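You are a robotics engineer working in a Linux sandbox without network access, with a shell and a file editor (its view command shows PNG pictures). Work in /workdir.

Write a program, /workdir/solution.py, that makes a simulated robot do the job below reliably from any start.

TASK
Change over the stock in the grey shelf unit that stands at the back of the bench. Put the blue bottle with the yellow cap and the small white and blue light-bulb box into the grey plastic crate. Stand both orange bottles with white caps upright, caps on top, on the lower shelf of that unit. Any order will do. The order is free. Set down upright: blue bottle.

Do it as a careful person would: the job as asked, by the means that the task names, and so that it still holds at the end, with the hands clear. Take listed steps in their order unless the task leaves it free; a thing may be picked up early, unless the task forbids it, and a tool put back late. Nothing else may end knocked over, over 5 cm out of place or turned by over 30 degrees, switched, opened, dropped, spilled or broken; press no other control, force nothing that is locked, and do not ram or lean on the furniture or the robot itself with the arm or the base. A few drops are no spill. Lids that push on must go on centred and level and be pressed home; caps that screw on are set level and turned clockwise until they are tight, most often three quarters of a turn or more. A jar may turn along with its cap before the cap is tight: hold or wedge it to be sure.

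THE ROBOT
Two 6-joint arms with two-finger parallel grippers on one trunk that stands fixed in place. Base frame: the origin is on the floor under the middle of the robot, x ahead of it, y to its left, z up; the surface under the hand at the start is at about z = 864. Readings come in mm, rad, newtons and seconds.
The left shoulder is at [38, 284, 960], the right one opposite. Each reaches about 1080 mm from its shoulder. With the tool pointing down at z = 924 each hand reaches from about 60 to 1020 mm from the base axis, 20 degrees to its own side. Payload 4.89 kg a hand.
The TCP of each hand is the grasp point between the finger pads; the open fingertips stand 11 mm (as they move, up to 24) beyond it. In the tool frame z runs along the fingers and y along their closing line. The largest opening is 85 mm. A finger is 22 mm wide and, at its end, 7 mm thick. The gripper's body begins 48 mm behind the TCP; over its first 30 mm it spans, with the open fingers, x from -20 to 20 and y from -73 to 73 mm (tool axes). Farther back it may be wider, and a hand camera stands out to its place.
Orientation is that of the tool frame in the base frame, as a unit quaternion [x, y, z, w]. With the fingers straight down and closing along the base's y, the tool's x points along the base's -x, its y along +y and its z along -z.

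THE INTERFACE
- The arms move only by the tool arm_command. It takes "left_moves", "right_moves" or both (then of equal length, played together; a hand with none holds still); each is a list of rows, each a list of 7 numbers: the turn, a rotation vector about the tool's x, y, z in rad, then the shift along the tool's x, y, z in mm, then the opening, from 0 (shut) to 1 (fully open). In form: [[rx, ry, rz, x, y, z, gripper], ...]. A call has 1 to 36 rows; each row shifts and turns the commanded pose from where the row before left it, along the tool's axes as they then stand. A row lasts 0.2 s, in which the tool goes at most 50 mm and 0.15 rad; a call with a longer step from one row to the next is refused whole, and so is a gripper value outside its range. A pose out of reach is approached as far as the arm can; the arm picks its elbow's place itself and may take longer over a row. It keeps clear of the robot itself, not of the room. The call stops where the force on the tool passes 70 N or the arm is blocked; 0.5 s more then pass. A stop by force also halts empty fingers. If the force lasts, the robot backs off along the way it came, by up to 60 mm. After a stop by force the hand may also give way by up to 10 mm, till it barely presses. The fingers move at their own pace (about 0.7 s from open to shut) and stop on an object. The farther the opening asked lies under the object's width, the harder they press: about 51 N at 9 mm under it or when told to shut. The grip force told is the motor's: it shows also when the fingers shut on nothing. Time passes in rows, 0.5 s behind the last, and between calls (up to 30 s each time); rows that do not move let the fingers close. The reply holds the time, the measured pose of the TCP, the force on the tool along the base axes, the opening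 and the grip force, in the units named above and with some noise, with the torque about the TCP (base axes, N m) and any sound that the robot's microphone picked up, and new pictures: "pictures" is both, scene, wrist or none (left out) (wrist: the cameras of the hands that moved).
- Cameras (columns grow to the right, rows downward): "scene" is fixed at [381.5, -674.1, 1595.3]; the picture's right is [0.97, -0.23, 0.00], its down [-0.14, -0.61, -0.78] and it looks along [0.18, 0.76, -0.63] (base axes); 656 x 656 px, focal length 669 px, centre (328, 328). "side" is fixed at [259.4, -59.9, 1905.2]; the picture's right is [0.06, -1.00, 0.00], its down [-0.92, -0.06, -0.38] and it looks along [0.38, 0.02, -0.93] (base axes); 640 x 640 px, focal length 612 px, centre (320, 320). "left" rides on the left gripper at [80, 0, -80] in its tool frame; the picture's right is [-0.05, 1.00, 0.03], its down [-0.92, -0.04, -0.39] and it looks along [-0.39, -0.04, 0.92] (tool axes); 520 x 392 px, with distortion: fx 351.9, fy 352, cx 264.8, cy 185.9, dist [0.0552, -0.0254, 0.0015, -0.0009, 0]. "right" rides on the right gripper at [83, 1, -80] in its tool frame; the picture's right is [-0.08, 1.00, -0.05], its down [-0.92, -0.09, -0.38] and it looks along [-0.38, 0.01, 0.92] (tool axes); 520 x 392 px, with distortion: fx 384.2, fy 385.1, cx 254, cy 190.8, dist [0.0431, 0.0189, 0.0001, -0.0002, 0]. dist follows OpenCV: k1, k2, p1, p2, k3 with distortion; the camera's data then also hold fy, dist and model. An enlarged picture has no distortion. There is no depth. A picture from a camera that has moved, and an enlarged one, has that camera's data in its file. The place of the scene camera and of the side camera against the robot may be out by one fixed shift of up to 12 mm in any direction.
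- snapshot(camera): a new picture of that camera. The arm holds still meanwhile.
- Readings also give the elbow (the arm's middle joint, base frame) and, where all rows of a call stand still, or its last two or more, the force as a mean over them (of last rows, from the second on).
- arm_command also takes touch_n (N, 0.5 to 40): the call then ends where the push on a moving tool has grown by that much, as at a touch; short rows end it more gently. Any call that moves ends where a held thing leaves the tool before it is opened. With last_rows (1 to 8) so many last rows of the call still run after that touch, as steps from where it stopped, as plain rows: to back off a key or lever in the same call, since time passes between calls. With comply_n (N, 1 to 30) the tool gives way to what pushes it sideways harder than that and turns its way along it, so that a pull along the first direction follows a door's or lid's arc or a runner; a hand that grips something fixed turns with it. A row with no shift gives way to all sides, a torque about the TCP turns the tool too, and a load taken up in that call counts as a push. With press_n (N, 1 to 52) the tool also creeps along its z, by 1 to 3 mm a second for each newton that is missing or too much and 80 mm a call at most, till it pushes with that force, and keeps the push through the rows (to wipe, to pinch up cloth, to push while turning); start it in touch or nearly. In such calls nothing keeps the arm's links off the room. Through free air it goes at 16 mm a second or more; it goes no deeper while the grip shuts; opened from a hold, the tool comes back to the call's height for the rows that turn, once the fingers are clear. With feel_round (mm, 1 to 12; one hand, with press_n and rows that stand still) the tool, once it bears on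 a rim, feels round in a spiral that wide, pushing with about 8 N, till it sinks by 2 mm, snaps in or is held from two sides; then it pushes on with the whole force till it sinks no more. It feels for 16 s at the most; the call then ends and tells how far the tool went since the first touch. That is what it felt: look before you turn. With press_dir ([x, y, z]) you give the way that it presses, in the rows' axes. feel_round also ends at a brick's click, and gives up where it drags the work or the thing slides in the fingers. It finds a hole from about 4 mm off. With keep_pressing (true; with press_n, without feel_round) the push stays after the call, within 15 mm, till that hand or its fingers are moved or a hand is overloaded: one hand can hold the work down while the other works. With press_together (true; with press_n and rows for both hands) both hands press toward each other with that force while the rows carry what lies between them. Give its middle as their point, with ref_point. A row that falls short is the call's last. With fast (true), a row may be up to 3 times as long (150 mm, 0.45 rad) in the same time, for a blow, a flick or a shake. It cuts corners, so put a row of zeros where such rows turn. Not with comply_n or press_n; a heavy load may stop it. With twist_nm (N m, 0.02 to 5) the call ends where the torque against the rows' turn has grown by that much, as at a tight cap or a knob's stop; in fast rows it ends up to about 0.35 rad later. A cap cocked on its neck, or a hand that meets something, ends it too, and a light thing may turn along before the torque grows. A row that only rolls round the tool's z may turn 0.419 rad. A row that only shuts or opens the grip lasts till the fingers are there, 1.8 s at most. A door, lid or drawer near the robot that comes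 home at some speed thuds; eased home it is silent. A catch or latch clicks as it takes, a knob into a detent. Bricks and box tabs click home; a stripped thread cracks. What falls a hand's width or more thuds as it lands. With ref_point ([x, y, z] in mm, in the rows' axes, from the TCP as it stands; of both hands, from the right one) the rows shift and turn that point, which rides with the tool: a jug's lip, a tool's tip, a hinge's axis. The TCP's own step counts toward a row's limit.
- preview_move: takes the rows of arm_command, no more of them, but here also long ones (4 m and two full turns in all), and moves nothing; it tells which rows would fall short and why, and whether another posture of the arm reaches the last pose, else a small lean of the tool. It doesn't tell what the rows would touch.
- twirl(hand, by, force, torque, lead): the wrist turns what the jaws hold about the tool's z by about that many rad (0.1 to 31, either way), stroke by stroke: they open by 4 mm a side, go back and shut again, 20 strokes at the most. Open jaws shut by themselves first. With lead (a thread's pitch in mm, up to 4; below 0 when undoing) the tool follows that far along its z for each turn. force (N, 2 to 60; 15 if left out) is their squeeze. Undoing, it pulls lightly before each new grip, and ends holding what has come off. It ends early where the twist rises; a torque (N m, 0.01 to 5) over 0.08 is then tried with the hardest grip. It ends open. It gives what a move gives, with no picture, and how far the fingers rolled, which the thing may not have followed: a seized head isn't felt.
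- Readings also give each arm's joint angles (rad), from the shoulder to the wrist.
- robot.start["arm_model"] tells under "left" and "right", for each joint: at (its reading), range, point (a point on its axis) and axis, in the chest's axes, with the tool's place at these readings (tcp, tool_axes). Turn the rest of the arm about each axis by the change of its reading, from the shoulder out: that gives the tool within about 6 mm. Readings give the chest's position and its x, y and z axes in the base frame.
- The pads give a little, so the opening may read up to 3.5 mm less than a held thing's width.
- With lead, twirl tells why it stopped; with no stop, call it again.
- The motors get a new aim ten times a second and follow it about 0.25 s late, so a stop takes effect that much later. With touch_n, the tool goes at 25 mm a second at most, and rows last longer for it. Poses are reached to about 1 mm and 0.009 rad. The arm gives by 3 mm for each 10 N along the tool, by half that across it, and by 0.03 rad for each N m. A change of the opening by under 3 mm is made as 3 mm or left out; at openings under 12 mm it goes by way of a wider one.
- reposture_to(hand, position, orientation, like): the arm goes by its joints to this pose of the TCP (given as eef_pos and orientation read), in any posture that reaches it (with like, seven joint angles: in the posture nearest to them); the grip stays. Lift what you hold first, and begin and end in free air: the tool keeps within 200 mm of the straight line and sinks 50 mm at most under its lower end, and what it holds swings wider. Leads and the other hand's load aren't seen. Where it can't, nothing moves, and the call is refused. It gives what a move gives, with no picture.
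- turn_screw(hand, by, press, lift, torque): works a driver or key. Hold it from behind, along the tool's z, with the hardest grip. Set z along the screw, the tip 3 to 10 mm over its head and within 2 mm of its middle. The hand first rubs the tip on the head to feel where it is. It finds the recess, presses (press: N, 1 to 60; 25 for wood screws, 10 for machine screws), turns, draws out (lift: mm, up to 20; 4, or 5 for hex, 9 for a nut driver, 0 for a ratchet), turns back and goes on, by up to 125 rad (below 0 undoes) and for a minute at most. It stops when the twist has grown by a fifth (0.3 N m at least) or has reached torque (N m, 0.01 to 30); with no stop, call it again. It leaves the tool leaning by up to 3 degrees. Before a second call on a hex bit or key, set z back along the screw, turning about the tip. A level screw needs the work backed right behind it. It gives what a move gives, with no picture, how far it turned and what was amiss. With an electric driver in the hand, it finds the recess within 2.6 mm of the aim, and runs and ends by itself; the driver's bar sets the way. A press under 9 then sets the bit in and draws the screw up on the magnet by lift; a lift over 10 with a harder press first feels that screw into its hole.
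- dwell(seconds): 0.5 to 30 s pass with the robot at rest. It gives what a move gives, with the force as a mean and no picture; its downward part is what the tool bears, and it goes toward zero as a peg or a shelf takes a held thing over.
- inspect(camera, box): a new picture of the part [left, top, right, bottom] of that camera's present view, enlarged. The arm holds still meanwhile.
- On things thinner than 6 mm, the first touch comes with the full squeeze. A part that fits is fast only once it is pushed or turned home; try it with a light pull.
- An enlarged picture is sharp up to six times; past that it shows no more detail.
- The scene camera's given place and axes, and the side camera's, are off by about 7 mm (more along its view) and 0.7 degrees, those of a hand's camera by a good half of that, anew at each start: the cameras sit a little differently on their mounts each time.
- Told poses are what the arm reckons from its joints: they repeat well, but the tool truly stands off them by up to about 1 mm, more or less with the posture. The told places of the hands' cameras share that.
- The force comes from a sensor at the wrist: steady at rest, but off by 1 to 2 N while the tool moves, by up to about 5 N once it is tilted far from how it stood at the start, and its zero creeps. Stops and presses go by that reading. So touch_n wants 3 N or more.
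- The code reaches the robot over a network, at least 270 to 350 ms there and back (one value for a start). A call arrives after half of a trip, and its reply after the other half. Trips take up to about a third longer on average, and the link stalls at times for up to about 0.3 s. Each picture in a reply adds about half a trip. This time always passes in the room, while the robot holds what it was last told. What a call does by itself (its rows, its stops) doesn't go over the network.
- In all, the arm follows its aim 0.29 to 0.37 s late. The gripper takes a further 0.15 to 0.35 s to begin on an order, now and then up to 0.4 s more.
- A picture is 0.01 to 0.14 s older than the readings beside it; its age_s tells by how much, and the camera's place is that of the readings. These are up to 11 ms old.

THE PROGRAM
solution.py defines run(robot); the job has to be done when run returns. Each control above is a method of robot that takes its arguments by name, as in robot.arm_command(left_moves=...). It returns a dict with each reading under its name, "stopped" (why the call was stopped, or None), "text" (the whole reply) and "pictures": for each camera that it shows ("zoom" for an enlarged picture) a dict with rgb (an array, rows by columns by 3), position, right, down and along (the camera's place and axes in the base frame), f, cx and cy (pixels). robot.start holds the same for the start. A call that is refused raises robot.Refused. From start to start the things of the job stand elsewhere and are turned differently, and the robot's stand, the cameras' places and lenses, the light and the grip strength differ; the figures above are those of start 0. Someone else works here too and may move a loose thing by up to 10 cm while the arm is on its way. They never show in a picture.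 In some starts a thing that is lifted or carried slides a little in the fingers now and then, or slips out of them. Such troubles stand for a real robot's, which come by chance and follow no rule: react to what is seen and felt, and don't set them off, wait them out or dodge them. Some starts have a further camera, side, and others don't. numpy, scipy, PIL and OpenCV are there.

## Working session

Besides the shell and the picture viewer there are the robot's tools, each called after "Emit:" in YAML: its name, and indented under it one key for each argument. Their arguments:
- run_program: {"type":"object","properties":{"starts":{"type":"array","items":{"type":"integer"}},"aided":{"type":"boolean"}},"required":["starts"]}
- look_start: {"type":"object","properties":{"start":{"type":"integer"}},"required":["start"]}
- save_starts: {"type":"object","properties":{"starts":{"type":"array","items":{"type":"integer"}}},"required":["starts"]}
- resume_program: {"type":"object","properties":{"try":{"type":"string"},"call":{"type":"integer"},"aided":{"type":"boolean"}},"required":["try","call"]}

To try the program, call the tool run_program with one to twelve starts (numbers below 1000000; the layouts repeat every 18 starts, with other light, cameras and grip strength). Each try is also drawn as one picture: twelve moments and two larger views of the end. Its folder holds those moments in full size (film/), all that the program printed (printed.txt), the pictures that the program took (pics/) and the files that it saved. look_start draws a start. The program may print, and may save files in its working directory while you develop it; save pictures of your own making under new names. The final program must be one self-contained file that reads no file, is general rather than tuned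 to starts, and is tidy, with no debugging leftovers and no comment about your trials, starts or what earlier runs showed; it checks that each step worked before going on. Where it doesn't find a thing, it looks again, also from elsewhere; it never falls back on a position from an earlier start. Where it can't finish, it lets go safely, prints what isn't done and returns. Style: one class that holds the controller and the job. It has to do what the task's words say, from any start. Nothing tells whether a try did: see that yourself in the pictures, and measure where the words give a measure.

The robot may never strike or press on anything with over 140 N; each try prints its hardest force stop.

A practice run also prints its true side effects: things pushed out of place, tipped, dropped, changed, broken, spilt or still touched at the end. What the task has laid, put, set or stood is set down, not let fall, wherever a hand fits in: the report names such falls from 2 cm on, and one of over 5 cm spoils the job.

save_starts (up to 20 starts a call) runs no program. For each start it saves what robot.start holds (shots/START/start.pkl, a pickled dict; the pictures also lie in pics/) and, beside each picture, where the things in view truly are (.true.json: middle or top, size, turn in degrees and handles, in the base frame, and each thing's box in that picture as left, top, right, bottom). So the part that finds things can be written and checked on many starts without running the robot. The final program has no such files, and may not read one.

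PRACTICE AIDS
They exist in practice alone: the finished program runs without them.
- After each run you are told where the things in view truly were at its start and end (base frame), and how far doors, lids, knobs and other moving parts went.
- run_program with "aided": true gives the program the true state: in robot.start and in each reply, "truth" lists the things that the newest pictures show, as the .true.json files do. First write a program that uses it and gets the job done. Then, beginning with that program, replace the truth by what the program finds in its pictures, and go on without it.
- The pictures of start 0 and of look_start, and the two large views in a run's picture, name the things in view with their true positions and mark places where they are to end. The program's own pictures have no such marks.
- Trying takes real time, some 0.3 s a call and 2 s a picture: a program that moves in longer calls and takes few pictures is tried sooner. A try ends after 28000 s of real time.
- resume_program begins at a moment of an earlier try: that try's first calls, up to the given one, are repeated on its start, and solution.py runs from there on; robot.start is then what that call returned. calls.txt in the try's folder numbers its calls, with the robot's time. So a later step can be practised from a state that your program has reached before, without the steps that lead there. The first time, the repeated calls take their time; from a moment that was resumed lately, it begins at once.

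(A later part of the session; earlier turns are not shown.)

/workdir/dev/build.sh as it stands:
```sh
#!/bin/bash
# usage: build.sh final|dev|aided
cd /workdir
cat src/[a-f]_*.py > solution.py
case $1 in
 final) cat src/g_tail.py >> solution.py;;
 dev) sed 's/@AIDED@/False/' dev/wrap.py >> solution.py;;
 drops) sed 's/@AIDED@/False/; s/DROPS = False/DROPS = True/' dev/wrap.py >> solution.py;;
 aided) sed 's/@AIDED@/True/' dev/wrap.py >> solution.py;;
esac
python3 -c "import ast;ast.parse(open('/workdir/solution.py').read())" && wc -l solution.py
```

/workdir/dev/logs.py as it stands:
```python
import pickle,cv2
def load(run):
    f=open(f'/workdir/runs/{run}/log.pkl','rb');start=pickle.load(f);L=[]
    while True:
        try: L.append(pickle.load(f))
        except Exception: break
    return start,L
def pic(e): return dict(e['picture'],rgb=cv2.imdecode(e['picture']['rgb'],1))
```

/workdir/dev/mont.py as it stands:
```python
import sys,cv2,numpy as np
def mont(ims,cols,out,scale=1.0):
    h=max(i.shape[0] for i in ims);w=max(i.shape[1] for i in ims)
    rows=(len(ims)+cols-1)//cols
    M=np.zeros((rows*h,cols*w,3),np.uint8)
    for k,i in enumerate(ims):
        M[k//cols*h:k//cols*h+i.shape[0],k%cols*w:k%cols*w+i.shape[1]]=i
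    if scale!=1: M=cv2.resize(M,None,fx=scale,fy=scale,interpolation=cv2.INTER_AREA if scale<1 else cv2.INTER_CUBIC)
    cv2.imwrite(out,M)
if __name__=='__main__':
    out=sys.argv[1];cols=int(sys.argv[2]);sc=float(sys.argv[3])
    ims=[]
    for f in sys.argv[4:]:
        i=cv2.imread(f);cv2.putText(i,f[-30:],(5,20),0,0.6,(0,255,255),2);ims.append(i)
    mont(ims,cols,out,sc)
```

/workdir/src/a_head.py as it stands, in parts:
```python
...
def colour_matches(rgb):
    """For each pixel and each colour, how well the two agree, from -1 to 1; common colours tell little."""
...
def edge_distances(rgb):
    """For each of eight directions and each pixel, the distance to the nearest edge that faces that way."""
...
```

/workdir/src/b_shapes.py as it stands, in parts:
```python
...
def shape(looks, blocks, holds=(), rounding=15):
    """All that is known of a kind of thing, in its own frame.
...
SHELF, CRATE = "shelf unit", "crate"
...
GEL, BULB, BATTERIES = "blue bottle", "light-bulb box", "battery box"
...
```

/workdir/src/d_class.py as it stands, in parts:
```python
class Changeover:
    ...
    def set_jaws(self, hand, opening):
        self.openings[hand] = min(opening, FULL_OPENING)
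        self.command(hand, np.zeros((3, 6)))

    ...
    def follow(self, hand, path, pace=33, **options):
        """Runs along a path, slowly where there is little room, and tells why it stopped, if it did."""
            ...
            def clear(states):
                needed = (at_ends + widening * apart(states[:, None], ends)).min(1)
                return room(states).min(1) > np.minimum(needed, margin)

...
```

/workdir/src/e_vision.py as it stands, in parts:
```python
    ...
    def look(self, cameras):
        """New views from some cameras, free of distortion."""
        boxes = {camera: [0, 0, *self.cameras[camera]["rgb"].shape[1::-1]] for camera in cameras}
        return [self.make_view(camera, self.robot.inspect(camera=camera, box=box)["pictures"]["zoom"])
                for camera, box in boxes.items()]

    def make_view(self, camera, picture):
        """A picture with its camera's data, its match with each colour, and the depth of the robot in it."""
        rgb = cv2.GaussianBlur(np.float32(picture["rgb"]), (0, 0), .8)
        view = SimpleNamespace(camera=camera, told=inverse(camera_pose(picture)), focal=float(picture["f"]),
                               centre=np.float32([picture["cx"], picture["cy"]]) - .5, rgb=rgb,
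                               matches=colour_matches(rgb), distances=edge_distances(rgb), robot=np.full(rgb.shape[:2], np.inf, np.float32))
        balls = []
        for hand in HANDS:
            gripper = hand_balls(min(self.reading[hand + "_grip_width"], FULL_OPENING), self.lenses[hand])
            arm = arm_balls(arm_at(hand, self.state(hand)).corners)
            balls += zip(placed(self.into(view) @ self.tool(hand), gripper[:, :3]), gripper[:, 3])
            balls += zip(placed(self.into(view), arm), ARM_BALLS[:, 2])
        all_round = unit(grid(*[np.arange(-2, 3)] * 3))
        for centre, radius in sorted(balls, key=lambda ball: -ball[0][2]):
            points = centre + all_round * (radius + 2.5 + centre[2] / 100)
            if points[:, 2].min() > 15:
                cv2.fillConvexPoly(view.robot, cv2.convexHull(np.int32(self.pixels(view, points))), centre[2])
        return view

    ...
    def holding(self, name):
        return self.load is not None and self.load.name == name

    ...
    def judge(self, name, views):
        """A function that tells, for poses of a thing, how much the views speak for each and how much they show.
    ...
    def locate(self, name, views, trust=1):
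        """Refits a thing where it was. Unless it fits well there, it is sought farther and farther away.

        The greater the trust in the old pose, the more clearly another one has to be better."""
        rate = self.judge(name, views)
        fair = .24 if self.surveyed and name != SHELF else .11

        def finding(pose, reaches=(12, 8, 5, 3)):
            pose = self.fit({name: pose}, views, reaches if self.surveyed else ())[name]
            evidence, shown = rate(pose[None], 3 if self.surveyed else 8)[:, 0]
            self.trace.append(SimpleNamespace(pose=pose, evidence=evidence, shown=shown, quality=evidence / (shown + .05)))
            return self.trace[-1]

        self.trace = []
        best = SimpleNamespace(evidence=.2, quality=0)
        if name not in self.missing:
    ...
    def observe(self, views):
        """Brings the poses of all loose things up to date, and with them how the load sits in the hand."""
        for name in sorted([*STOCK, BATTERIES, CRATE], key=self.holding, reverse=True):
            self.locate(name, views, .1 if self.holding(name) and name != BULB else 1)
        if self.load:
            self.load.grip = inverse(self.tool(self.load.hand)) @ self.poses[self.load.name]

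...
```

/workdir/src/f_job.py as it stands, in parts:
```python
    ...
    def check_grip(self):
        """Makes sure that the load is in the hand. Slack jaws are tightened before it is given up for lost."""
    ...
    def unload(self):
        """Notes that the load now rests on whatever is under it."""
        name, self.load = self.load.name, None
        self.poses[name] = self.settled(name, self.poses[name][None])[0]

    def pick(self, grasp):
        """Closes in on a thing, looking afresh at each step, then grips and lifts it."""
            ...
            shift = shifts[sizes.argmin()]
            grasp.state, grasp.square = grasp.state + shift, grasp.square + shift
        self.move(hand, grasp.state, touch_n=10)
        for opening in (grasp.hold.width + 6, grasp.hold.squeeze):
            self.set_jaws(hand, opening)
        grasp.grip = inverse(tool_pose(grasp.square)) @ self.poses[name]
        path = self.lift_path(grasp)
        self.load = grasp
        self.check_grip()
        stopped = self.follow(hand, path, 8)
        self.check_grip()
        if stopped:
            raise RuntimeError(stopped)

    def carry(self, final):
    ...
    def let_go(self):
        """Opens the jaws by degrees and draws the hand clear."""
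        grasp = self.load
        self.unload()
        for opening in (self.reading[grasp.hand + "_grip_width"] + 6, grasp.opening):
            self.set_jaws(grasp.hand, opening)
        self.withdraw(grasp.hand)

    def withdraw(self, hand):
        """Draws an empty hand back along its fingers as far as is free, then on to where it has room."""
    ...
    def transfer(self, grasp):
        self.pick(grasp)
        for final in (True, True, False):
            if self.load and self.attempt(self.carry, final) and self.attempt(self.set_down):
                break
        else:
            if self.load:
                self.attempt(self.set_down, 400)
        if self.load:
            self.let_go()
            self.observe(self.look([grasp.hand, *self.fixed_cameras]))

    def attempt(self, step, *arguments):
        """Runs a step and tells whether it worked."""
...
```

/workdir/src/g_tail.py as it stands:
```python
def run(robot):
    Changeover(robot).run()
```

```bash
cd /workdir; cat src/c_robot.py src/d_class.py; cat dev/wrap.py; cat dev/par.sh
```

```text
# ---- Shape of the robot ----

TRUNK = [[(-200, -560, 700), (190, 560, 800)], [(-120, -30, 800), (-60, 30, 1450)],
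         [(-190, -110, 1420), (10, 110, 1700)],
         [(-15, 345, 800), (135, 495, 1030)], [(-15, -495, 800), (135, -345, 1030)]]
# The ranges of the six joints, less where the arm is stretched or the wrist is flat or folded back.
JOINT_RANGES = np.array([(-2.8, 2.8), (-1.0, 1.8), (.3, 2.7), (-1.0, 4.6), (.25, 2.52), (-3.0, 3.0)])
LINK_RADII = (65, 62, 65, 48, 50, 50)
# Balls along the arm: link, share of its length, radius.
ARM_BALLS = np.array([(link, share, LINK_RADII[link])
                      for link, *span in ((1, .5, 1, 4), (2, .5, .9, 2), (3, .1, .9, 9), (4, -.1, 1, 4),
                                          (5, -.2, .7, 3))
                      for share in np.linspace(*span)])


def tool_pose(states):
    heading, pitch = states[..., 3], states[..., 4:]
    along = level(heading) * np.cos(pitch) - UP * np.sin(pitch)
    closing = level(heading + np.pi / 2)
    return pose_from_axes(np.cross(closing, along), closing, along, states[..., :3])


def arm_at(hand, states):
    """The arm's corners from shoulder to wrist, its joint angles, and their room to spare as a length."""
    side = 1 if hand == "right" else -1
    x, y, z, tcp = np.moveaxis(tool_pose(states)[..., :3, :], -1, 0)
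    shoulder = np.array([60, -420 * side, 960])
    wrist = tcp - 242 * z - shoulder
    reach = np.maximum(norm(wrist[..., :2]), 135)
    swing = heading_of(wrist) - np.arcsin(side * 134 / reach)
    ahead, inward = level(swing), level(swing + side * np.pi / 2)
    lean = np.arctan2(-dot(z, ahead), -z[..., 2])
    last_link = ahead * np.cos(lean)[..., None] - UP * np.sin(lean)[..., None]
    knuckle = wrist - 100 * last_link
    out, high = dot(knuckle, ahead), knuckle[..., 2]
    upper, fore = 425, 392
    bend = np.arccos(np.clip((out ** 2 + high ** 2 - upper ** 2 - fore ** 2) / (2 * upper * fore), -1, 1))
    lift = np.arctan2(out, high) - np.arctan2(fore * np.sin(bend), upper + fore * np.cos(bend))
    elbow = upper * (ahead * np.sin(lift)[..., None] + UP * np.cos(lift)[..., None])
    joints = np.stack([swing, lift, bend, lift + bend - lean, np.arccos(np.clip(dot(z, inward), -1, 1)),
                       np.arctan2(dot(last_link, y), -dot(last_link, x))], -1)
    spare = np.minimum(joints - JOINT_RANGES[:, 0], JOINT_RANGES[:, 1] - joints).min(-1)
    spare = np.min([spare, 3.0 - abs(states[..., 3] - swing), 1.5 - abs(states[..., 4] - 1.2)], 0)
    corners = np.stack([0 * wrist, 138 * inward, elbow + 138 * inward, elbow + 7 * inward,
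                        knuckle - 127 * inward, knuckle, wrist], -2)
    return SimpleNamespace(corners=shoulder + corners, joints=joints,
                           spare=np.minimum(200 * spare, reach - 190))


def arm_balls(corners):
    link, share = ARM_BALLS[:, 0].astype(int), ARM_BALLS[:, 1:2]
    return corners[..., link, :] * (1 - share) + corners[..., link + 1, :] * share


def hand_balls(opening, camera):
    """Balls (x, y, z, radius) that cover a gripper and its camera, in the tool frame."""
    jaw = opening / 2
    tip = np.sqrt(57 ** 2 - (jaw - 4.5) ** 2) - 31.5
    quarter = [((7, jaw + 4, tip - 4), (7, jaw + 5, tip - 34), 4.5),
               ((11, jaw + 9, tip - 45), (9, jaw + 25, tip - 52), 9.5),
               ((8, .7 * jaw + 36, tip - 67), (8, 61, tip - 98), 10),
               ((9, .4 * jaw + 8, -60), (9, .4 * jaw + 8, -60), 11),
               ((19, 19, -119), (19, 19, -119), 15)]
    rods = [(flip * start, flip * end, radius)
            for flip in grid((1, -1), (1, -1), [1]) for start, end, radius in quarter]
    case = placed(camera, -13 * UP)
    rods += [((0, 0, -68), (0, 0, -68), 20), ((0, -30, -88), (0, 30, -88), 21),
             ((0, 0, -140), (0, 0, -180), 43), ((0, 0, -220), (0, 0, -262), 48),
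             ((-44, -10, -98), (-44, 10, -98), 15), ((-44, -10, -113), (-44, 10, -113), 15),
             ((-38, 0, -180), (-38, 0, -180), 14), ((42, 0, -122), case, 12), (case, case, 23)]
    return np.array([[*centre, radius] for start, end, radius in rods
                     for centre in along_line(start, end, 2 * radius)])


def unwound(hand, states):
    """The same states with their headings within half a turn of the arm's own."""
    states = np.array(states, float)
    swing = arm_at(hand, states).joints[..., 0]
    states[..., 3] = swing + (states[..., 3] - swing + np.pi) % (2 * np.pi) - np.pi
    return states


def backed(states, distance):
    """The states drawn back along the fingers."""
    states = np.array(states, float)
    states[..., :3] -= distance * tool_pose(states)[..., :3, 2]
    return states


def apart(first, second):
    return norm((first - second) * STATE_MM)


def between(start, end, step):
    return along_line(start * STATE_MM, end * STATE_MM, step) / STATE_MM


def camera_pose(picture):
    return pose_from_axes(*(np.array(picture[key], float) for key in ("right", "down", "along", "position")))


def comfort(room):
    """The merit of having so much free room: it falls steeply as the room runs out."""
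    return -100 / (np.clip(room, 0, 30) + 2)


class Changeover:
    """The controller of both arms and the job that they do."""

    def __init__(self, robot):
        self.robot = robot
        self.reading = robot.start
        self.random = np.random.default_rng(0)
        self.cameras = robot.start["pictures"]
        self.fixed_cameras = [camera for camera in self.cameras if camera not in HANDS]
        self.lenses = {hand: inverse(self.tool(hand)) @ camera_pose(self.cameras[hand]) for hand in HANDS}
        self.mounts = {camera: np.eye(4) for camera in self.cameras}  # corrections to their told poses
        self.openings = dict.fromkeys(HANDS, FULL_OPENING)
        self.poses = {}  # where each thing was last seen
        self.missing = set(SHAPES)
        self.surveyed = False
        self.load = None  # the grasp on the thing that is being held

    # ---- Readings and commands ----

    def tool(self, hand):
        return make_pose(self.reading[hand + "_eef_pos"],
                         Rotation.from_quat(self.reading[hand + "_orientation"]).as_rotvec())

    def state(self, hand):
        _, closing, along, place = self.tool(hand)[:3].T
        heading = heading_of(closing) - np.pi / 2
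        return unwound(hand, [*place, heading, np.arctan2(-along[2], along @ level(heading))])

    def command(self, hand, steps, **options):
        """Sends rows of turns and shifts, and tells why they were stopped, if they were."""
        rows = [[*map(float, step), float(self.openings[hand] / FULL_OPENING)] for step in steps]
        self.reading = self.robot.arm_command(**{hand + "_moves": rows}, **options)
        if self.load:
            self.poses[self.load.name] = self.tool(self.load.hand) @ self.load.grip
        return self.reading["stopped"]

    def set_jaws(self, hand, opening):
        self.openings[hand] = min(opening, FULL_OPENING)
        self.command(hand, np.zeros((3, 6)))

    def weigh(self, hand, sink=0):
        """The downward force on the tool at rest, after it has sunk by so much."""
        self.command(hand, [[0, 0, 0, *-sink * self.tool(hand)[2, :3]], *np.zeros((4, 6))])
        return -self.reading.get(hand + "_mean force", self.reading[hand + "_ft_force"])[2]

    def follow(self, hand, path, pace=33, **options):
        """Runs along a path, slowly where there is little room, and tells why it stopped, if it did."""
        pace = np.minimum(np.maximum(self.present_room(hand)(path[1:]).min(1), 5), pace)
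        joint_steps = abs(np.diff(arm_at(hand, path).joints, axis=0)).max(1)
        times = np.r_[0, np.cumsum(np.maximum(apart(path[1:], path[:-1]) / pace, joint_steps / .14))]
        ticks = np.linspace(0, times[-1], int(times[-1]) + 2)[1:]
        states = np.column_stack([np.interp(ticks, times, part) for part in path.T])
        for leg in np.array_split(states, len(states) // 30 + 1):
            poses = np.vstack([[self.tool(hand)], tool_pose(leg)])
            moves = inverse(poses[:-1]) @ poses[1:]
            steps = np.c_[turn_of(moves), moves[:, :3, 3]]
            shares = int(norm(steps[0, :3]) / .145) + 1
            steps = np.vstack([steps[0] / shares] * shares + [steps[1:]])
            stopped = self.command(hand, steps, **options)
            if stopped or apart(self.state(hand), leg[-1]) > 12:
                return stopped or "the arm fell short"
        return None

    def move(self, hand, goal, stop_short=0, **options):
        """Goes to a state by a free way, or to within so much of it along that way."""
        path = self.route(self.present_room(hand), self.state(hand), goal)
        if path is None:
            raise RuntimeError(f"the {hand} hand found no free way")
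        to_go = np.cumsum(apart(path[1:], path[:-1])[::-1])
        path = path[:max(2, 1 + np.count_nonzero(to_go >= stop_short))]
        stopped = self.follow(hand, path, 22 if self.load else 33, **options)
        if stopped:
            raise RuntimeError(stopped)

    # ---- Free ways ----

    def solids(self, without=()):
        return [solid for name, pose in self.poses.items() if name not in without
                for solid in solids_of(pose, SHAPES[name].blocks)]

    @staticmethod
    def arm_solids(hand, state, margin=0):
        corners = [*arm_at(hand, state).corners, backed(state, 70)[:3]]
        return [rod_solid(*rod) for rod in zip(corners, corners[1:], np.r_[LINK_RADII, 95] + margin)]

    def obstacles(self, hand, without=()):
        """All that a hand has to keep clear of; a bottle not yet seen may stand anywhere on the bench."""
        other = HANDS[hand == "left"]
        solids = self.solids(without) + solids_of(np.eye(4), TRUNK)
        solids += self.arm_solids(other, self.state(other), margin=40)
        if SHELF not in self.poses:
            return solids + solids_of(np.eye(4), UNEXPLORED)
        unseen = [] if self.surveyed else [[(-540, -1300, 0), (0, 330, 240)]]
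        return solids + solids_of(self.poses[SHELF], BENCH + KEEP_OUT + unseen)

    def room(self, hand, opening, solids, load=None):
        """A function that tells, for states of a hand, the room left round each part of arm and load."""
        balls = hand_balls(opening, self.lenses[hand])
        outermost = balls[balls[:, 3] > 10]
        if load:
            carried = SHAPES[load.name].balls.copy()
            carried[:, :3] = placed(load.grip, carried[:, :3])
            balls, outermost = np.vstack([balls, carried]), np.vstack([outermost, carried[::4]])
        radii = np.r_[balls[:, 3], ARM_BALLS[:, 2]]

        def room_at(states):
            arm, tool = arm_at(hand, states), tool_pose(states)
            centres = np.concatenate([placed(tool, balls[:, :3]), arm_balls(arm.corners)], 1)
            parts = [distance_to(solids, centres) - radii, arm.spare]
            for link in (1, 3):
                rod = (arm.corners[:, link + 1] - arm.corners[:, link])[:, None]
                offsets = placed(tool, outermost[:, :3]) - arm.corners[:, link, None]
                offsets -= np.clip(dot(offsets, rod) / dot(rod, rod), 0, 1)[..., None] * rod
                parts.append((norm(offsets) - outermost[:, 3]).min(1) - LINK_RADII[link] + 8)
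            return np.column_stack(parts)
        return room_at

    def present_room(self, hand):
        load = self.load if self.load and self.load.hand == hand else None
        opening = min(self.reading[hand + "_grip_width"], FULL_OPENING)
        return self.room(hand, opening, self.obstacles(hand, [load.name] if load else []), load)

    def route(self, room, start, goal):
        """A path of closely spaced states that keeps the widest margin that can be had, or None."""
        ends = np.array([start, goal])
        at_ends = room(ends).min(1) - 1.5
        straight = np.vstack([between(start, goal, 5), goal])
        if apart(start, goal) < 100 and room(straight).min() > min(*at_ends, 20):
            return straight
        for margin, widening in ((30, .2), (20, .08), (13, .04), (7, .01)):
            def clear(states):
                needed = (at_ends + widening * apart(states[:, None], ends)).min(1)
                return room(states).min(1) > np.minimum(needed, margin)

            if clear(straight).all():
                return straight
            path = self.connect(clear, [self.way_out(room, end, margin + 5) for end in ends])
            if path is not None:
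                return self.shortened(clear, path)
        return None

    @staticmethod
    def way_out(room, state, wanted):
        """Small steps from a tight place toward more room."""
        nudges = grid(*[(0, 1, -1)] * 5)
        nudges = 5 * unit(nudges[abs(nudges).sum(1) <= 2]) / STATE_MM
        path = [state]
        for _ in range(50):
            gaps = room(path[-1] + nudges)
            best = np.exp(-gaps / 2.5).sum(1).argmin()
            if best == 0 or gaps[0].min() > wanted:
                break
            path.append(path[-1] + nudges[best])
        return path

    def connect(self, clear, seeds):
        """Grows a random tree from each of two paths until they meet; the path from root to root."""
        trees = [SimpleNamespace(states=seed, parents=list(range(-1, len(seed) - 1))) for seed in seeds]

        def grow(tree, target):
            nearest = int(apart(np.array(tree.states), target).argmin())
            line = between(tree.states[nearest], target, 8)[:60]
            free = np.argmin(np.r_[clear(line), False])
            for state in line[:free][:0:-5][::-1]:
                tree.states.append(state)
                tree.parents.append(nearest)
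                nearest = len(tree.states) - 1
            return nearest

        def to_root(tree, node):
            return [] if node < 0 else [tree.states[node]] + to_root(tree, tree.parents[node])

        for attempt in range(300):
            one, other = trees[attempt % 2], trees[1 - attempt % 2]
            around = one.states[self.random.integers(len(one.states))]
            scatter = self.random.choice([40, 100, 200]) * (self.random.normal(size=5) + RISE / 2)
            tips = [grow(one, around + scatter / STATE_MM)]
            tips.append(grow(other, one.states[tips[0]]))
            if apart(one.states[tips[0]], other.states[tips[1]]) < 1e-3:
                corners = to_root(one, tips[0])[::-1] + to_root(other, tips[1])
                corners = corners[::-1] if attempt % 2 else corners
                return np.vstack([between(a, b, 8) for a, b in zip(corners, corners[1:])])
        return None

    def shortened(self, clear, path):
        """Straightens stretches of a path, in all of its parts or in some."""
        for attempt in range(120):
            first, last = np.sort(self.random.choice(len(path), 2, replace=False))
            straight = np.linspace(path[first], path[last], last - first + 1)
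            stretch = (np.where(self.random.random(5) < .4, straight, path[first:last + 1]) if attempt % 2
                       else np.vstack([between(path[first], path[last], 8), path[last]]))
            if clear(stretch).all():
                path = np.vstack([path[:first], stretch, path[last + 1:]])
        return path

    # ---- Where to look from ----

    def middle(self, name):
        return placed(self.poses[name], SHAPES[name].middle)

    def work_area(self):
        """Points that should stay in sight: the things, or at first what the fixed cameras point at."""
        if SHELF in self.poses:
            return np.vstack([placed(self.poses[SHELF], grid((-450, -50), (-250, 0, 250), [120])),
                              *map(self.middle, self.poses)])
        poses = np.array([camera_pose(self.cameras[camera]) for camera in self.fixed_cameras])
        aims = poses[:, :3, 3] + poses[:, :3, 2] * (1000 - poses[:, 2:3, 3]) / poses[:, 2:3, 2]
        return np.clip(aims.mean(0), (500, -900, 0), (900, 900, 1000)) + grid((-200, 200), (-250, 0, 250), (-100, 200))

    def stand_aside(self, hand):
        """Parks a hand facing the work, where it hides least of it from the fixed cameras."""
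        side = 1 if hand == "left" else -1
        bearing, distance, height = grid(np.array([20, 50, 80]) * DEG * side, (400, 500), (1230, 1400)).T
        places = (60, 420 * side, 0) + level(bearing) * distance[:, None] + UP * height[:, None]
        work = self.work_area()
        states = unwound(hand, np.c_[places, heading_of(work.mean(0) - places), 0 * height + 55 * DEG])
        eyes = np.repeat([self.cameras[camera]["position"] for camera in self.fixed_cameras], len(work), 0)
        rays = np.tile(work, (len(self.fixed_cameras), 1)) - eyes
        merits = comfort(self.present_room(hand)(states).min(1))
        for number, state in enumerate(states):
            arm = self.arm_solids(hand, state)
            merits[number] += min(distance_to(arm, work).min(), 600) / 150
            merits[number] -= 10 * np.mean(first_hit(arm, eyes, rays) < 1)
        ways = apart(states, self.state(hand))
        for best in np.argsort(ways / 600 - merits)[:3]:
            if ways[best] < 80 or self.attempt(self.move, hand, states[best]):
                return

    def viewpoint(self, hand, target, heading, pitch, distance):
        """A free state from which the hand's camera sees a point, as near as may be to the view asked for."""
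        views = grid(heading + np.arange(-90, 91, 15) * DEG, np.arange(30, 106, 15) * DEG,
                     distance + np.arange(-50, 451, 100))
        states = np.c_[np.zeros((len(views), 3)), views[:, :2]]
        eyes = tool_pose(states) @ self.lenses[hand]
        rays = views[:, 2:] * turned(eyes, np.array([0, -.1, 1]))
        states[:, :3] = target - rays - eyes[:, :3, 3]
        states = unwound(hand, states)
        cost = norm((views - (heading, pitch, distance)) * (1, 2, .004))
        cost += 3 * (first_hit(solids_of(self.poses[SHELF], SHAPES[SHELF].blocks), target - rays, rays) < 1)
        cost[self.present_room(hand)(states).min(1) < 33] = np.inf
        return states[cost.argmin()] if np.isfinite(cost.min()) else None



# ================= development wrapper =================
import pickle, time
np.set_printoptions(suppress=True, precision=1, linewidth=200)
AIDED_MODE = @AIDED@
DROPS = False
sd = lambda s: np.r_[s[:3], s[3:] / DEG].round().astype(int)
lp = lambda *a: level_pose(np.array([*a[:3], a[3] * DEG]))
TNAME = {'bathroom cleaner bottle': 'O', 'battery box': BATTERIES, 'boxed bulb': BULB, 'grey tote': CRATE, 'toilet gel bottle': GEL}
def true_poses(T, old):
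    T = T['things'] if isinstance(T, dict) else T
    P = {}
    for t in T:
        if t['name'] == 'lower display shelf': P[SHELF] = lp(*(np.array(t['top']) - 70 * UP), t['yaw'] + 90)
        k = TNAME.get(t['name'])
        if not k: continue
        c = np.array(t['centre'])
        if k == 'O':
            k = CLEANERS[t['tilt'] > 45]
            if all(n in old for n in CLEANERS): k = min(CLEANERS, key=lambda n: norm(placed(old[n], 113 * UP) - c))
        if 'yaw' not in t:
            if k == BULB and 'corners' in t:
                q = np.array(t['corners']); d = (np.roll(q, 1, 0) - q)[:, :2]
                P[k] = lp(*(c - 57.5 * UP), np.angle((norm(d) * np.exp(4j * heading_of(d))).sum()) / 4 / DEG)
            elif k in old: P[k] = old[k].copy(); P[k][:3, 3] += c - placed(old[k], SHAPES[k].middle)
            continue
        pose = lp(*c, t['yaw']) @ make_pose(turn=(-t['tilt'] * DEG * (t['tilt'] > 60), 0, 0))
        caps = [np.array(u['centre']) - c for u in T if u['name'] == t['name'].replace('bottle', 'cap') and u is not t]
        caps = [d for d in caps if abs(norm(d) - 101.5) < 4]
        if caps and t['tilt'] > 0:
            z = unit(caps[0]); x = level(np.array(t['yaw'] * DEG)); x = unit(x - z * (x @ z)); pose = pose_from_axes(x, np.cross(z, x), z, c)
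        elif t['tilt'] > 0 and k in old: pose[:3, :3] = old[k][:3, :3]
        P[k] = pose @ make_pose((0, 0, -t['size'][2] / 2))
    return P
class Tap:
    def __init__(s, r): s.r = r; s.start = r.start; s.Refused = r.Refused; s.n = 0; s.truth = None
    def __getattr__(s, k):
        def f(**a):
            rep = getattr(s.r, k)(**a); s.n += 1
            if 'truth' in rep and k == 'inspect': s.truth = rep['truth']
            if rep.get('stopped') and not a.get('touch_n', 9) < 5: print(f'   #{s.n} STOP', rep['stopped'][:150])
            for line in rep['text'].split('\n'):
                if 'sound' in line or 'heard' in line or 'thud' in line or 'short by' in line: print(f'   #{s.n}', line[:150])
            return rep
        return f
class Dev(Changeover):
    def make_view(s, camera, picture):
        tp = true_poses(s.robot.truth, s.poses) if s.robot.truth else {}
        pic = dict(picture, rgb=cv2.imencode('.png', picture['rgb'])[1])
        pickle.dump(dict(camera=camera, picture=pic, reading={k: v for k, v in s.reading.items() if k not in ('pictures', 'truth')}, truth=tp, raw=s.robot.truth, poses=dict(s.poses), mounts=dict(s.mounts), missing=set(s.missing),
                         load=s.load and dict(name=s.load.name, hand=s.load.hand, grip=s.load.grip), call=s.robot.n, group=s.group, surveyed=s.surveyed), s.file); s.file.flush()
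        v = SimpleNamespace() if AIDED_MODE else super().make_view(camera, picture)
        v.truth = tp
        return v
    def look(s, cameras):
        s.group += 1
        return super().look(cameras)
    def diff(s, n, a, b):
        pt = s.load.hold.point if s.load and s.load.name == n else SHAPES[n].middle
        dy = (heading_of(b[:3, 0]) - heading_of(a[:3, 0])) / DEG; m = 90 if n == BULB else 180
        return placed(b, pt) - placed(a, pt), np.arccos(np.clip(a[:3, 2] @ b[:3, 2], -1, 1)) / DEG, (dy + m / 2) % m - m / 2
    def observe(s, views):
        old = dict(s.poses); tp = {}; was = set(s.missing)
        for v in views: tp.update(v.truth)
        if AIDED_MODE:
            s.poses.update(tp); s.missing -= set(tp)
            if s.load: s.load.grip = inverse(s.tool(s.load.hand)) @ s.poses[s.load.name]
        else: super().observe(views)
        if was != s.missing: print(f'   g{s.group} missing', s.missing)
        for tag, ref, lim in (('moved', old, 12), ('ERROR', tp, 5)):
            for n in ref:
                if n in s.poses:
                    d, a, y = s.diff(n, ref[n], s.poses[n])
                    if (norm(d) > lim or a > lim - 1 or abs(y) > lim + 2) and not (tag == 'ERROR' and n == BULB and s.holding(n)): print(f'   g{s.group} #{s.robot.n} {tag} {n[:7]}{"*" if s.load and s.load.name == n else ""} {d} tilt {a:.1f} yaw {y:.0f}')
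    def locate(s, name, views, *a, **k):
        if AIDED_MODE: s.observe(views)
        else: return super().locate(name, views, *a, **k)
    def calibrate(s, views):
        if AIDED_MODE: return s.observe(views)
        super().calibrate(views)
        if s.missing: print('   not found', s.missing)
    def transfer(s, g):
        print(f'#{s.robot.n} g{s.group} {g.name[:5]} {g.hand[0]} z{g.hold.point[2]} m{g.merit:.0f}')
        super().transfer(g)
    def follow(s, hand, path, *a, **k):
        if s.load and s.drops and s.load.name in s.drops and not k:
            run = np.cumsum(norm(np.diff(path[:, :3], axis=0)))
            if run[-1] < s.drops[s.load.name]: s.drops[s.load.name] -= run[-1]
            else:
                i = max(2, int((run < s.drops.pop(s.load.name)).sum())); super().follow(hand, path[:i], *a)
                n = s.load.name; print('   DROP', n[:5], '#', s.robot.n, s.middle(n), 'h %.0f' % (s.poses[n] - s.settled(n, s.poses[n][None])[0])[2, 3])
                w = s.openings[hand]; s.set_jaws(hand, s.load.opening); s.set_jaws(hand, w)
                return 'left the tool'
        return super().follow(hand, path, *a, **k)
    def check_grip(s):
        h = s.load.hand; r = s.reading; n = s.robot.n
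        try: super().check_grip()
        finally:
            if s.robot.n != n: print(f'   slack #{n}+{s.robot.n - n}', r[h + '_grip_width'], r[h + '_grip_force'], '>', s.reading[h + '_grip_width'], s.reading[h + '_grip_force'])
    def pick(s, g):
        super().pick(g)
        if g.name == BULB and not 4 < s.reading[g.hand + '_grip_force'] < 8: print('   w', s.reading[g.hand + '_grip_width'], 'N', s.reading[g.hand + '_grip_force'])
    def set_down(s, *a):
        h = s.load.hand; z = s.state(h)[2]; f = s.reading[h + '_ft_force']; n = s.robot.n
        try: super().set_down(*a)
        finally:
            if s.robot.n - n != 3 or abs(s.state(h)[2] - z + 13) > 3.5: print(f'   set down #{s.robot.n} ({s.robot.n - n}) dz {s.state(h)[2] - z:.1f} dF {np.subtract(s.reading[h + "_ft_force"], f)}')
def run(robot):
    j = Dev(Tap(robot)); j.group = 0; r = np.random.default_rng(int(abs(robot.start['left_eef_pos'][0]) * 10)); j.drops = {n: r.uniform(25, 170) for n in r.choice(STOCK, 2, replace=False)} if DROPS else {}; j.file = open('log.pkl', 'wb'); t = time.time(); c = time.process_time()
    pickle.dump(robot.start, j.file)
    try: j.run()
    finally: j.file.close(); print(f'calls {j.robot.n} robot {j.reading["t"]:.0f} real {time.time() - t:.0f} cpu {time.process_time() - c:.0f}')
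#!/bin/bash
# par.sh "command" first last
cd /workdir; $1 $(seq $2 2 $3) > /tmp/a.txt 2>&1 & $1 $(seq $(($2+1)) 2 $3) > /tmp/b.txt 2>&1; wait; cat /tmp/a.txt /tmp/b.txt > /tmp/all.txt
echo "$(grep -c . /tmp/all.txt) cases, $(grep -c '!!!' /tmp/all.txt) bad"; grep '!!!\|Error' /tmp/all.txt
```

```bash
cd /workdir; dev/build.sh final; cat /tmp/hb.py; cat dev/hist.py; ls runs | tail -30; cat /tmp/a.txt /tmp/b.txt
```

```text
1315 solution.py
exec(open('/workdir/dev/off.py').read())
runs=sys.argv[1:] or sorted(p.split('/')[-2] for p in glob.glob('/workdir/runs/01[07]*/log.pkl'))
for run in runs:
    st,L=load(run);J=job(st);J.surveyed=True
    for g in sorted({e['group'] for e in L if e['load'] and e['load']['name']==BULB}):
        E=[e for e in L if e['group']==g];T={}
        for e in E: T.update(e['truth'])
        J.mounts=E[0]['mounts'];J.poses=dict(E[0]['poses']);J.missing=set();J.load=SimpleNamespace(**E[0]['load']);V=[view_of(J,e) for e in E]
        J.locate(BULB,V,0)
        print(run[-3:],g,' | '.join('%.2f/%.1f d%.0f t%.0f'%(f.quality,f.shown,norm(diff(BULB,T[BULB],f.pose)[:3]) if BULB in T else -1,diff(BULB,J.trace[0].pose,f.pose)[3]) for f in J.trace),flush=True)
"""hist.py run name [g0 g1]: estimate of a thing before each group"""
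exec(open('/workdir/dev/off.py').read())
st,L=load(sys.argv[1]);n=[k for k in SHAPES if k.startswith(sys.argv[2])][0];last=None;J=job(st)
g0,g1=map(int,sys.argv[3:5]) if len(sys.argv)>3 else (0,999)
for e in L:
    if e['group']==last or not g0<=e['group']<=g1: continue
    last=e['group'];J.reading=e['reading'];P=e['poses'].get(n)
    print('g%d #%d'%(last,e['call']),'L',sd(J.state('left')),'R',sd(J.state('right')),None if P is None else (placed(P,SHAPES[n].middle).round(),round(heading_of(P[:3,0])/DEG),round(np.arccos(min(1,P[2,2]))/DEG)),e['load'] and e['load']['name'][:5],'w%.0f %.0f'%(e['reading']['left_grip_width'],e['reading']['right_grip_width']),'MISS'*(n in e['missing']))
009_start116
010_start198
010_start202
010_start205
010_start207
010_start213
010_start215
011_start233
011_start300
011_start301
011_start302
011_start303
011_start304
011_start305
011_start306
011_start307
011_start308
011_start309
011_start310
012_start304
013_start304
014_start304
015_start300
016_start300
017_start401
017_start402
017_start403
017_start404
017_start405
017_start406
 18 300- first 98 |1 1 1 35 1 1 0 |2 1 0 1 1 1 0 |1 1 1 1 1 1 0  q 19 51 30 30 47 47 52 82s
 19 301- first 30 |6 1 2 1 1 2 0 |1 1 2 2 2 2 0 |1 1 2 1 2 2 0  q 18 65 47 49 60 52 81 55s
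```

```bash
cd /workdir; cat runs/017_start405/printed.txt | cut -c1-170 | head -70; echo; cat runs/017_start401/printed.txt | cut -c1-170 | head -50
```

```text
#30 g11 secon l z215 m-16
   DROP secon # 48 [529.1 142.8 955.9] h 6
   #50 heard: thud
   slack #50+4 0.0 27.0 > 0.0 27.0
transfer: the second orange bottle is not in the hand
   g15 missing set()
   g15 #60 moved second  [  8.7 -13.5 -50.8] tilt 28.4 yaw 2
   g15 #60 ERROR second  [-0.1 -0.6  1.9] tilt 28.4 yaw 2
#60 g15 secon l z215 m-14
#106 g23 light l z85 m-14
   g25 #115 moved light-b [ 32.9 -41.4  -0.6] tilt 0.1 yaw 9
transfer: the light-bulb box is not where it was
#121 g26 light l z85 m-10
   DROP light # 142 [ 930.4   12.8 1024.9] h 34
carry: left the tool
   #154 STOP stopped in row 8 (left hand): the held thing left the tool; the commanded pose is now the measured one
carry: stopped in row 8 (left hand): the held thing left the tool; the commanded pose is now the measured one
   slack #154+4 54.5 0.0 > 41.2 0.1
carry: the light-bulb box is not in the hand
   g33 #164 moved crate [ 15.  -32.4  -0.9] tilt 0.1 yaw 0
   g33 #164 ERROR light-b [-22.9  39.4  28.9] tilt 0.1 yaw 40
   g35 missing set()
   g35 #169 moved light-b [ 24.5 -40.8 -28.7] tilt 90.0 yaw -40
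   g35 #169 ERROR light-b [ 1.6 -1.4  0.3] tilt 90.0 yaw -0
#169 g35 blue  l z184 m-10
   g36 #174 ERROR light-b [ 1.6 -1.4  0.3] tilt 90.0 yaw -0
   g37 #178 ERROR light-b [ 1.6 -1.4  0.3] tilt 90.0 yaw -0
   g38 #182 ERROR light-b [ 1.6 -1.4  0.3] tilt 90.0 yaw -0
   g39 #190 ERROR light-b [ 1.6 -1.4  0.3] tilt 90.0 yaw -0
   g40 #195 ERROR light-b [ 1.6 -1.4  0.3] tilt 90.0 yaw -0
   g41 #200 ERROR light-b [ 1.6 -1.4  0.3] tilt 90.0 yaw -0
   g42 #209 ERROR light-b [ 1.6 -1.4  0.3] tilt 90.0 yaw -0
   g43 #214 ERROR light-b [ 1.6 -1.4  0.3] tilt 90.0 yaw -0
#214 g43 first r z215 m-9
   g44 #219 ERROR light-b [ 1.6 -1.4  0.3] tilt 90.0 yaw -0
   g45 #223 ERROR light-b [ 1.6 -1.4  0.3] tilt 90.0 yaw -0
   g46 #227 ERROR light-b [ 1.6 -1.4  0.3] tilt 90.0 yaw -0
   g47 #235 ERROR light-b [ 1.6 -1.4  0.3] tilt 90.0 yaw -0
   g48 #240 ERROR light-b [ 1.6 -1.4  0.3] tilt 90.0 yaw -0
   g49 #245 ERROR light-b [ 1.6 -1.4  0.3] tilt 90.0 yaw -0
   g50 #254 ERROR light-b [ 1.6 -1.4  0.3] tilt 90.0 yaw -0
   g51 #259 ERROR light-b [ 1.6 -1.4  0.3] tilt 90.0 yaw -0
The stock is changed over.
calls 259 robot 479 real 831 cpu 108

#30 g11 first l z215 m-18
   DROP first # 48 [501.8 178.2 912.8] h -0
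transfer: left the tool
   g15 #57 moved first o* [  4.7 -12.1 -13.5] tilt 5.3 yaw -1
#57 g15 first l z215 m-10
   #58 heard: thud, thud, thud
   g16 #62 ERROR first o* [-294.5  120.  1185.1] tilt 0.0 yaw 0
transfer: the first orange bottle is not where it was
   g17 #68 ERROR first o* [-560.7  414.4 1114.2] tilt 0.0 yaw 0
#68 g17 first l z215 m-14
   g18 #72 ERROR first o* [-574.3  428.6 1151.4] tilt 0.0 yaw 0
transfer: the first orange bottle is not where it was
   g19 #78 ERROR first o* [-385.6  232.3 1286.6] tilt 0.0 yaw 0
#78 g19 first l z215 m-12
   g20 #82 ERROR first o* [-374.7  206.4 1263.2] tilt 0.0 yaw 0
transfer: the first orange bottle is not where it was
   g21 #88 ERROR first o* [-263.4   65.3 1285.8] tilt 0.0 yaw 0
#88 g21 first l z215 m-10
   g22 #92 ERROR first o* [-269.8   70.  1297.3] tilt 0.0 yaw 0
transfer: the first orange bottle is not where it was
   g23 #98 ERROR first o* [-385.9  230.7 1286.4] tilt 0.0 yaw 0
#98 g23 first l z215 m-11
   g24 #102 ERROR first o* [-375.8  206.  1262.5] tilt 0.0 yaw 0
transfer: the first orange bottle is not where it was
   g25 #108 ERROR first o* [-262.9   64.1 1285.8] tilt 0.0 yaw 0
#108 g25 first l z215 m-10
   g26 #112 ERROR first o* [-269.3   70.4 1297.9] tilt 0.0 yaw 0
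transfer: the first orange bottle is not where it was
   g27 #118 ERROR first o* [-315.3  310.8 1116.2] tilt 0.0 yaw 0
#118 g27 first l z215 m-11
   g28 #122 ERROR first o* [-321.2  316.9 1128.6] tilt 0.0 yaw 0
transfer: the first orange bottle is not where it was
   g29 #128 ERROR first o* [-265.    63.8 1287. ] tilt 0.0 yaw 0
#128 g29 first l z215 m-10
   g30 #132 ERROR first o* [-270.8   69.4 1298.6] tilt 0.0 yaw 0
transfer: the first orange bottle is not where it was
   g31 #138 ERROR first o* [-315.2  311.5 1116.5] tilt 0.0 yaw 0
#138 g31 first l z215 m-11
   g32 #142 ERROR first o* [-321.4  317.7 1128.7] tilt 0.0 yaw 0
transfer: the first orange bottle is not where it was
   g33 #148 ERROR first o* [-264.7   63.3 1286.1] tilt 0.0 yaw 0
#148 g33 first l z215 m-10
   g34 #152 ERROR first o* [-270.5   68.8 1297.5] tilt 0.0 yaw 0
transfer: the first orange bottle is not where it was
   g35 #158 ERROR first o* [-316.3  310.6 1115.3] tilt 0.0 yaw 0
#158 g35 first l z215 m-11
   g36 #162 ERROR first o* [-322.9  316.8 1127.3] tilt 0.0 yaw 0
transfer: the first orange bottle is not where it was
   g37 #168 ERROR first o* [-263.4   63.4 1115.7] tilt 0.0 yaw 0
#168 g37 first l z215 m-10
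```

```bash
cd /workdir; cat dev/off.py; cat dev/t_cal.py; grep -ln trace dev/*.py
```

```text
"""offline helpers: load the class from src and feed it logged views"""
import os
os.environ['OMP_NUM_THREADS']=os.environ['OPENBLAS_NUM_THREADS']='1'
import sys,glob,pickle,time,json
sys.path.insert(0,'/workdir/dev')
from logs import load,pic
from mont import mont
exec(''.join(open(f).read() for f in sorted(glob.glob('/workdir/src/[a-f]_*.py'))))
exec(open('/workdir/dev/wrap.py').read().replace('@AIDED@','False').split('class Tap')[0])
cv2.setNumThreads(1)
RUNS=sorted(os.path.basename(os.path.dirname(p)) for p in glob.glob('/workdir/runs/009*/log.pkl'))
def job(start): return Changeover(SimpleNamespace(start=start,Refused=OSError))
def view_of(J,e):
    J.reading=e['reading'];v=J.make_view(e['camera'],pic(e));v.e=e;return v
def diff(n,a,b,pt=None):
    pt=SHAPES[n].middle if pt is None else pt
    dy=(heading_of(b[:3,0])-heading_of(a[:3,0]))/DEG;m=90 if n==BULB else 360 if n==SHELF else 180
    return np.r_[placed(b,pt)-placed(a,pt),np.arccos(np.clip(a[:3,2]@b[:3,2],-1,1))/DEG,(dy+m/2)%m-m/2]
def draw(J,v,n,poses,size=400,crop=True):
    im=np.uint8(255*(v.rgb[...,::-1].clip(0,255)/255)**.8);im[np.isfinite(v.robot),2]=np.maximum(im[np.isfinite(v.robot),2],110)
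    im[v.distances.min(0)==0]=(255,255,0)
    h,w=v.robot.shape
    if v.camera in HANDS or not crop: x0,y0,s=0,0,size/w;H=int(size*h/w)
    else:
        c=placed(J.into(v)@poses[0],SHAPES[n].middle);r=(SHAPES[n].middle[2]+50)*v.focal/c[2]*(2 if n==CRATE else 1);x0,y0=J.pixels(v,c)-(r*4/3,r);s=size/r*3/8;H=size*3//4
    im=cv2.warpAffine(im,np.array([[s,0,-x0*s],[0,s,-y0*s]]),(size,H))
    for P,col in zip(poses,((0,255,0),(255,0,255),(0,0,255))):
        _,p,_,_=J.contour(SHAPES[n].outline,(J.into(v)@P)[None])
        for q in (J.pixels(v,p[p[:,2]>10])-(x0,y0))*s: cv2.circle(im,tuple(int(a) for a in (q*16).clip(-9999,99999)),28,col,-1,cv2.LINE_AA,4)
    return im
"""t_cal.py scale seeds...: survey with fresh camera errors"""
exec(open('/workdir/dev/off.py').read())
F=sorted(glob.glob('/workdir/dev/surveys/*.pkl'));scale=float(sys.argv[1])
for seed in map(int,sys.argv[2:]):
    st,E,T,M=pickle.load(open(F[seed%1000%len(F)],'rb'));J=job(st);r=np.random.default_rng(seed);J.random=r;t=time.time()
    noside=r.random()<.5;V=[view_of(J,e) for e in E if not(noside and e['camera']=='side')]
    for c in M:
        e=r.normal(size=6)*scale*((.25,.25,.25,2.6,2.6,5) if c in HANDS else (.42,.42,.42,7,7,8))
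        for v in V:
            if v.camera==c and scale: v.told=make_pose(e[3:],e[:3]*DEG)@M[c]@v.told
    err=lambda n,P:min((diff(n,T[m],P[n]) for m in T if SHAPES[m] is SHAPES[n]),key=lambda d:norm(d[:3]),default=np.zeros(5))
    J.locate(SHELF,[v for v in V if v.e["group"]==1],trust=0)
    s='%d %s%s'%(seed,F[seed%1000%len(F)][-7:-4],'-'*noside)
    if SHELF in J.missing: print('!!!',s,'no shelf %.2f'%J.trace[0].quality,err(SHELF,{SHELF:J.trace[0].pose}),flush=True);continue
    s+=' first %.0f'%norm(err(SHELF,J.poses)[:3]);fit=J.fit
    def f(poses,views,reaches,cameras=()):
        global s
        P=fit(poses,views,reaches,cameras)
        if cameras: s+=' |'+' '.join('%.0f'%norm(err(n,P)[:3]) if n in P else '-' for n in SHAPES)
        return P
    J.fit=f;J.calibrate(V)
    D=np.array([err(n,J.poses) for n in J.poses]);bad=J.missing-{BATTERIES} or norm(D[:,:3]).max()>5 or abs(D[:,3:]).max()>4
    q=[(lambda e,a:e/(a+.05))(*J.judge(n,V)(J.poses[n][None],3)[:,0]) if n in J.poses else 0 for n in SHAPES]
    print('!!!'*bool(bad),s,' q',' '.join('%.0f'%(100*x) for x in q),'%.0fs'%(time.time()-t),flush=True)
dev/t_cal.py
dev/t_obs.py
dev/t_shelf.py
```

```bash
cd /workdir; python3 - <<'EOF'
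import re
def sub(path, old, new):
    s=open(path).read(); assert s.count(old)==1,(path,old,s.count(old)); open(path,'w').write(s.replace(old,new))
V='src/e_vision.py';F='src/f_job.py';D='src/d_class.py'
sub(V,'''            self.trace.append(SimpleNamespace(pose=pose, evidence=evidence, shown=shown, quality=evidence / (shown + .05)))
            return self.trace[-1]

        self.trace = []
''','''            return SimpleNamespace(pose=pose, evidence=evidence, shown=shown, quality=evidence / (shown + .05))

''')
sub(V,'''        fair = .24 if self.surveyed and name != SHELF else .11
''','''        faint = not self.surveyed or name == SHELF or (name == BULB and self.holding(name))
        fair = .11 if faint else .24  # the quality that counts as a find
''')
sub(V,'''            self.locate(name, views, .1 if self.holding(name) and name != BULB else 1)
''','''            self.locate(name, views, trust=(.5 if name == BULB else .1) if self.holding(name) else 1)
''')
sub(V,'''                               matches=colour_matches(rgb), distances=edge_distances(rgb), robot=np.full(rgb.shape[:2], np.inf, np.float32))
''','''                               matches=colour_matches(rgb), distances=edge_distances(rgb),
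                               robot=np.full(rgb.shape[:2], np.inf, np.float32))
''')
sub(F,'''        self.check_grip()
        stopped = self.follow(hand, path, 8)
        self.check_grip()
        if stopped:
            raise RuntimeError(stopped)
''','''        self.check_grip()
        self.follow(hand, path, 8)
        self.check_grip()
''')
sub(F,'''        """Opens the jaws by degrees and draws the hand clear."""
        grasp = self.load
        self.unload()
        for opening in (self.reading[grasp.hand + "_grip_width"] + 6, grasp.opening):
            self.set_jaws(grasp.hand, opening)
        self.withdraw(grasp.hand)
''','''        """Opens the jaws by degrees."""
        grasp = self.load
        self.unload()
        for opening in (self.reading[grasp.hand + "_grip_width"] + 6, grasp.opening):
            self.set_jaws(grasp.hand, opening)
''')
sub(F,'''        self.pick(grasp)
        for final in (True, True, False):
            if self.load and self.attempt(self.carry, final) and self.attempt(self.set_down):
                break
        else:
            if self.load:
                self.attempt(self.set_down, 400)
        if self.load:
            self.let_go()
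            self.observe(self.look([grasp.hand, *self.fixed_cameras]))
''','''        """Takes a thing to its place; failing that, to a free spot on the bench, or else straight down."""
        self.attempt(self.pick, grasp)
        landed = any(self.load and self.attempt(self.carry, final) and self.attempt(self.set_down)
                     for final in (True, True, False))
        if self.load and not landed:
            self.attempt(self.set_down, 400)
        if self.load:
            self.let_go()
        self.withdraw(grasp.hand)
        if landed:
            self.observe(self.look([grasp.hand, *self.fixed_cameras]))
''')
sub('dev/off.py','''exec(''.join(open(f).read() for f in sorted(glob.glob('/workdir/src/[a-f]_*.py'))))''',
'''exec(''.join(open(f).read() for f in sorted(glob.glob('/workdir/src/[a-f]_*.py'))).replace('return SimpleNamespace(pose=pose, evidence=evidence, shown=shown, quality=evidence / (shown + .05))','self.trace.append(SimpleNamespace(pose=pose, evidence=evidence, shown=shown, quality=evidence / (shown + .05))); return self.trace[-1]').replace('rate = self.judge(name, views)','rate = self.judge(name, views); self.trace = []'))''')
EOF
sed -i 's/J.locate(BULB,V,0)/J.locate(BULB,V,.5)/; s/for f in J.trace),flush/for f in J.trace),"=> moved %.0f"%norm(diff(BULB,J.trace[0].pose,J.poses[BULB])[:3]),flush/' /tmp/hb.py; timeout 550 python3 /tmp/hb.py | awk '{ if (length($0) > 70 || $NF > 3) print; else n++ } END {print n, "plain"}'
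```

```text
213 24 0.29/2.3 d4 t0 | 0.34/2.2 d1 t4 => moved 4
403 27 0.30/1.3 d4 t0 | 0.38/1.3 d1 t0 => moved 5
405 31 -0.12/1.8 d37 t0 | -0.03/1.9 d37 t7 | 0.16/1.8 d14 t2 => moved 23
405 32 -0.08/2.1 d47 t0 | -0.08/2.1 d46 t4 | 0.23/2.4 d4 t36 => moved 48
406 32 0.32/2.0 d4 t0 | 0.37/2.0 d2 t5 => moved 4
21 plain
```

```bash
cd /workdir; dev/build.sh final; awk 'length>116 {print FILENAME":"FNR": "length": "$0}' src/*.py; python3 -m pyflakes solution.py 2>&1 | head; cat /tmp/a.txt /tmp/b.txt
```

```text
1313 solution.py
src/d_class.py:208: 119:         return np.clip(aims.mean(0), (500, -900, 0), (900, 900, 1000)) + grid((-200, 200), (-250, 0, 250), (-100, 200))
src/e_vision.py:117: 120:         spreads = np.array(spreads + [np.repeat((.007, 5) if camera in HANDS else (.013, 12), 3) for camera in cameras])
src/e_vision.py:304: 120:             found = {name: self.settled(name, self.poses[name][None])[0] for name in SHAPES if name not in self.missing}
src/f_job.py:50: 118:             gaps = np.array([room(near).min(1) for near in (states, states + (HOVER + 5) * RISE, backed(states, 40))])
python3.13: No module named pyflakes
 18 300- first 98 |1 1 1 35 1 1 0 |2 1 0 1 1 1 0 |1 1 1 1 1 1 0  q 19 51 30 30 47 47 52 82s
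 20 302- first 48 |2 1 1 16 1 2 1 |1 1 1 1 1 2 1 |1 1 1 1 1 2 1  q 25 65 51 42 59 42 77 43s
 19 301- first 30 |6 1 2 1 1 2 0 |1 1 2 2 2 2 0 |1 1 2 1 2 2 0  q 18 65 47 49 60 52 81 55s
 21 303 first 25 |2 2 2 16 2 1 2 |1 1 2 1 1 1 2 |1 1 2 1 1 1 2  q 25 70 42 45 57 48 78 59s
```

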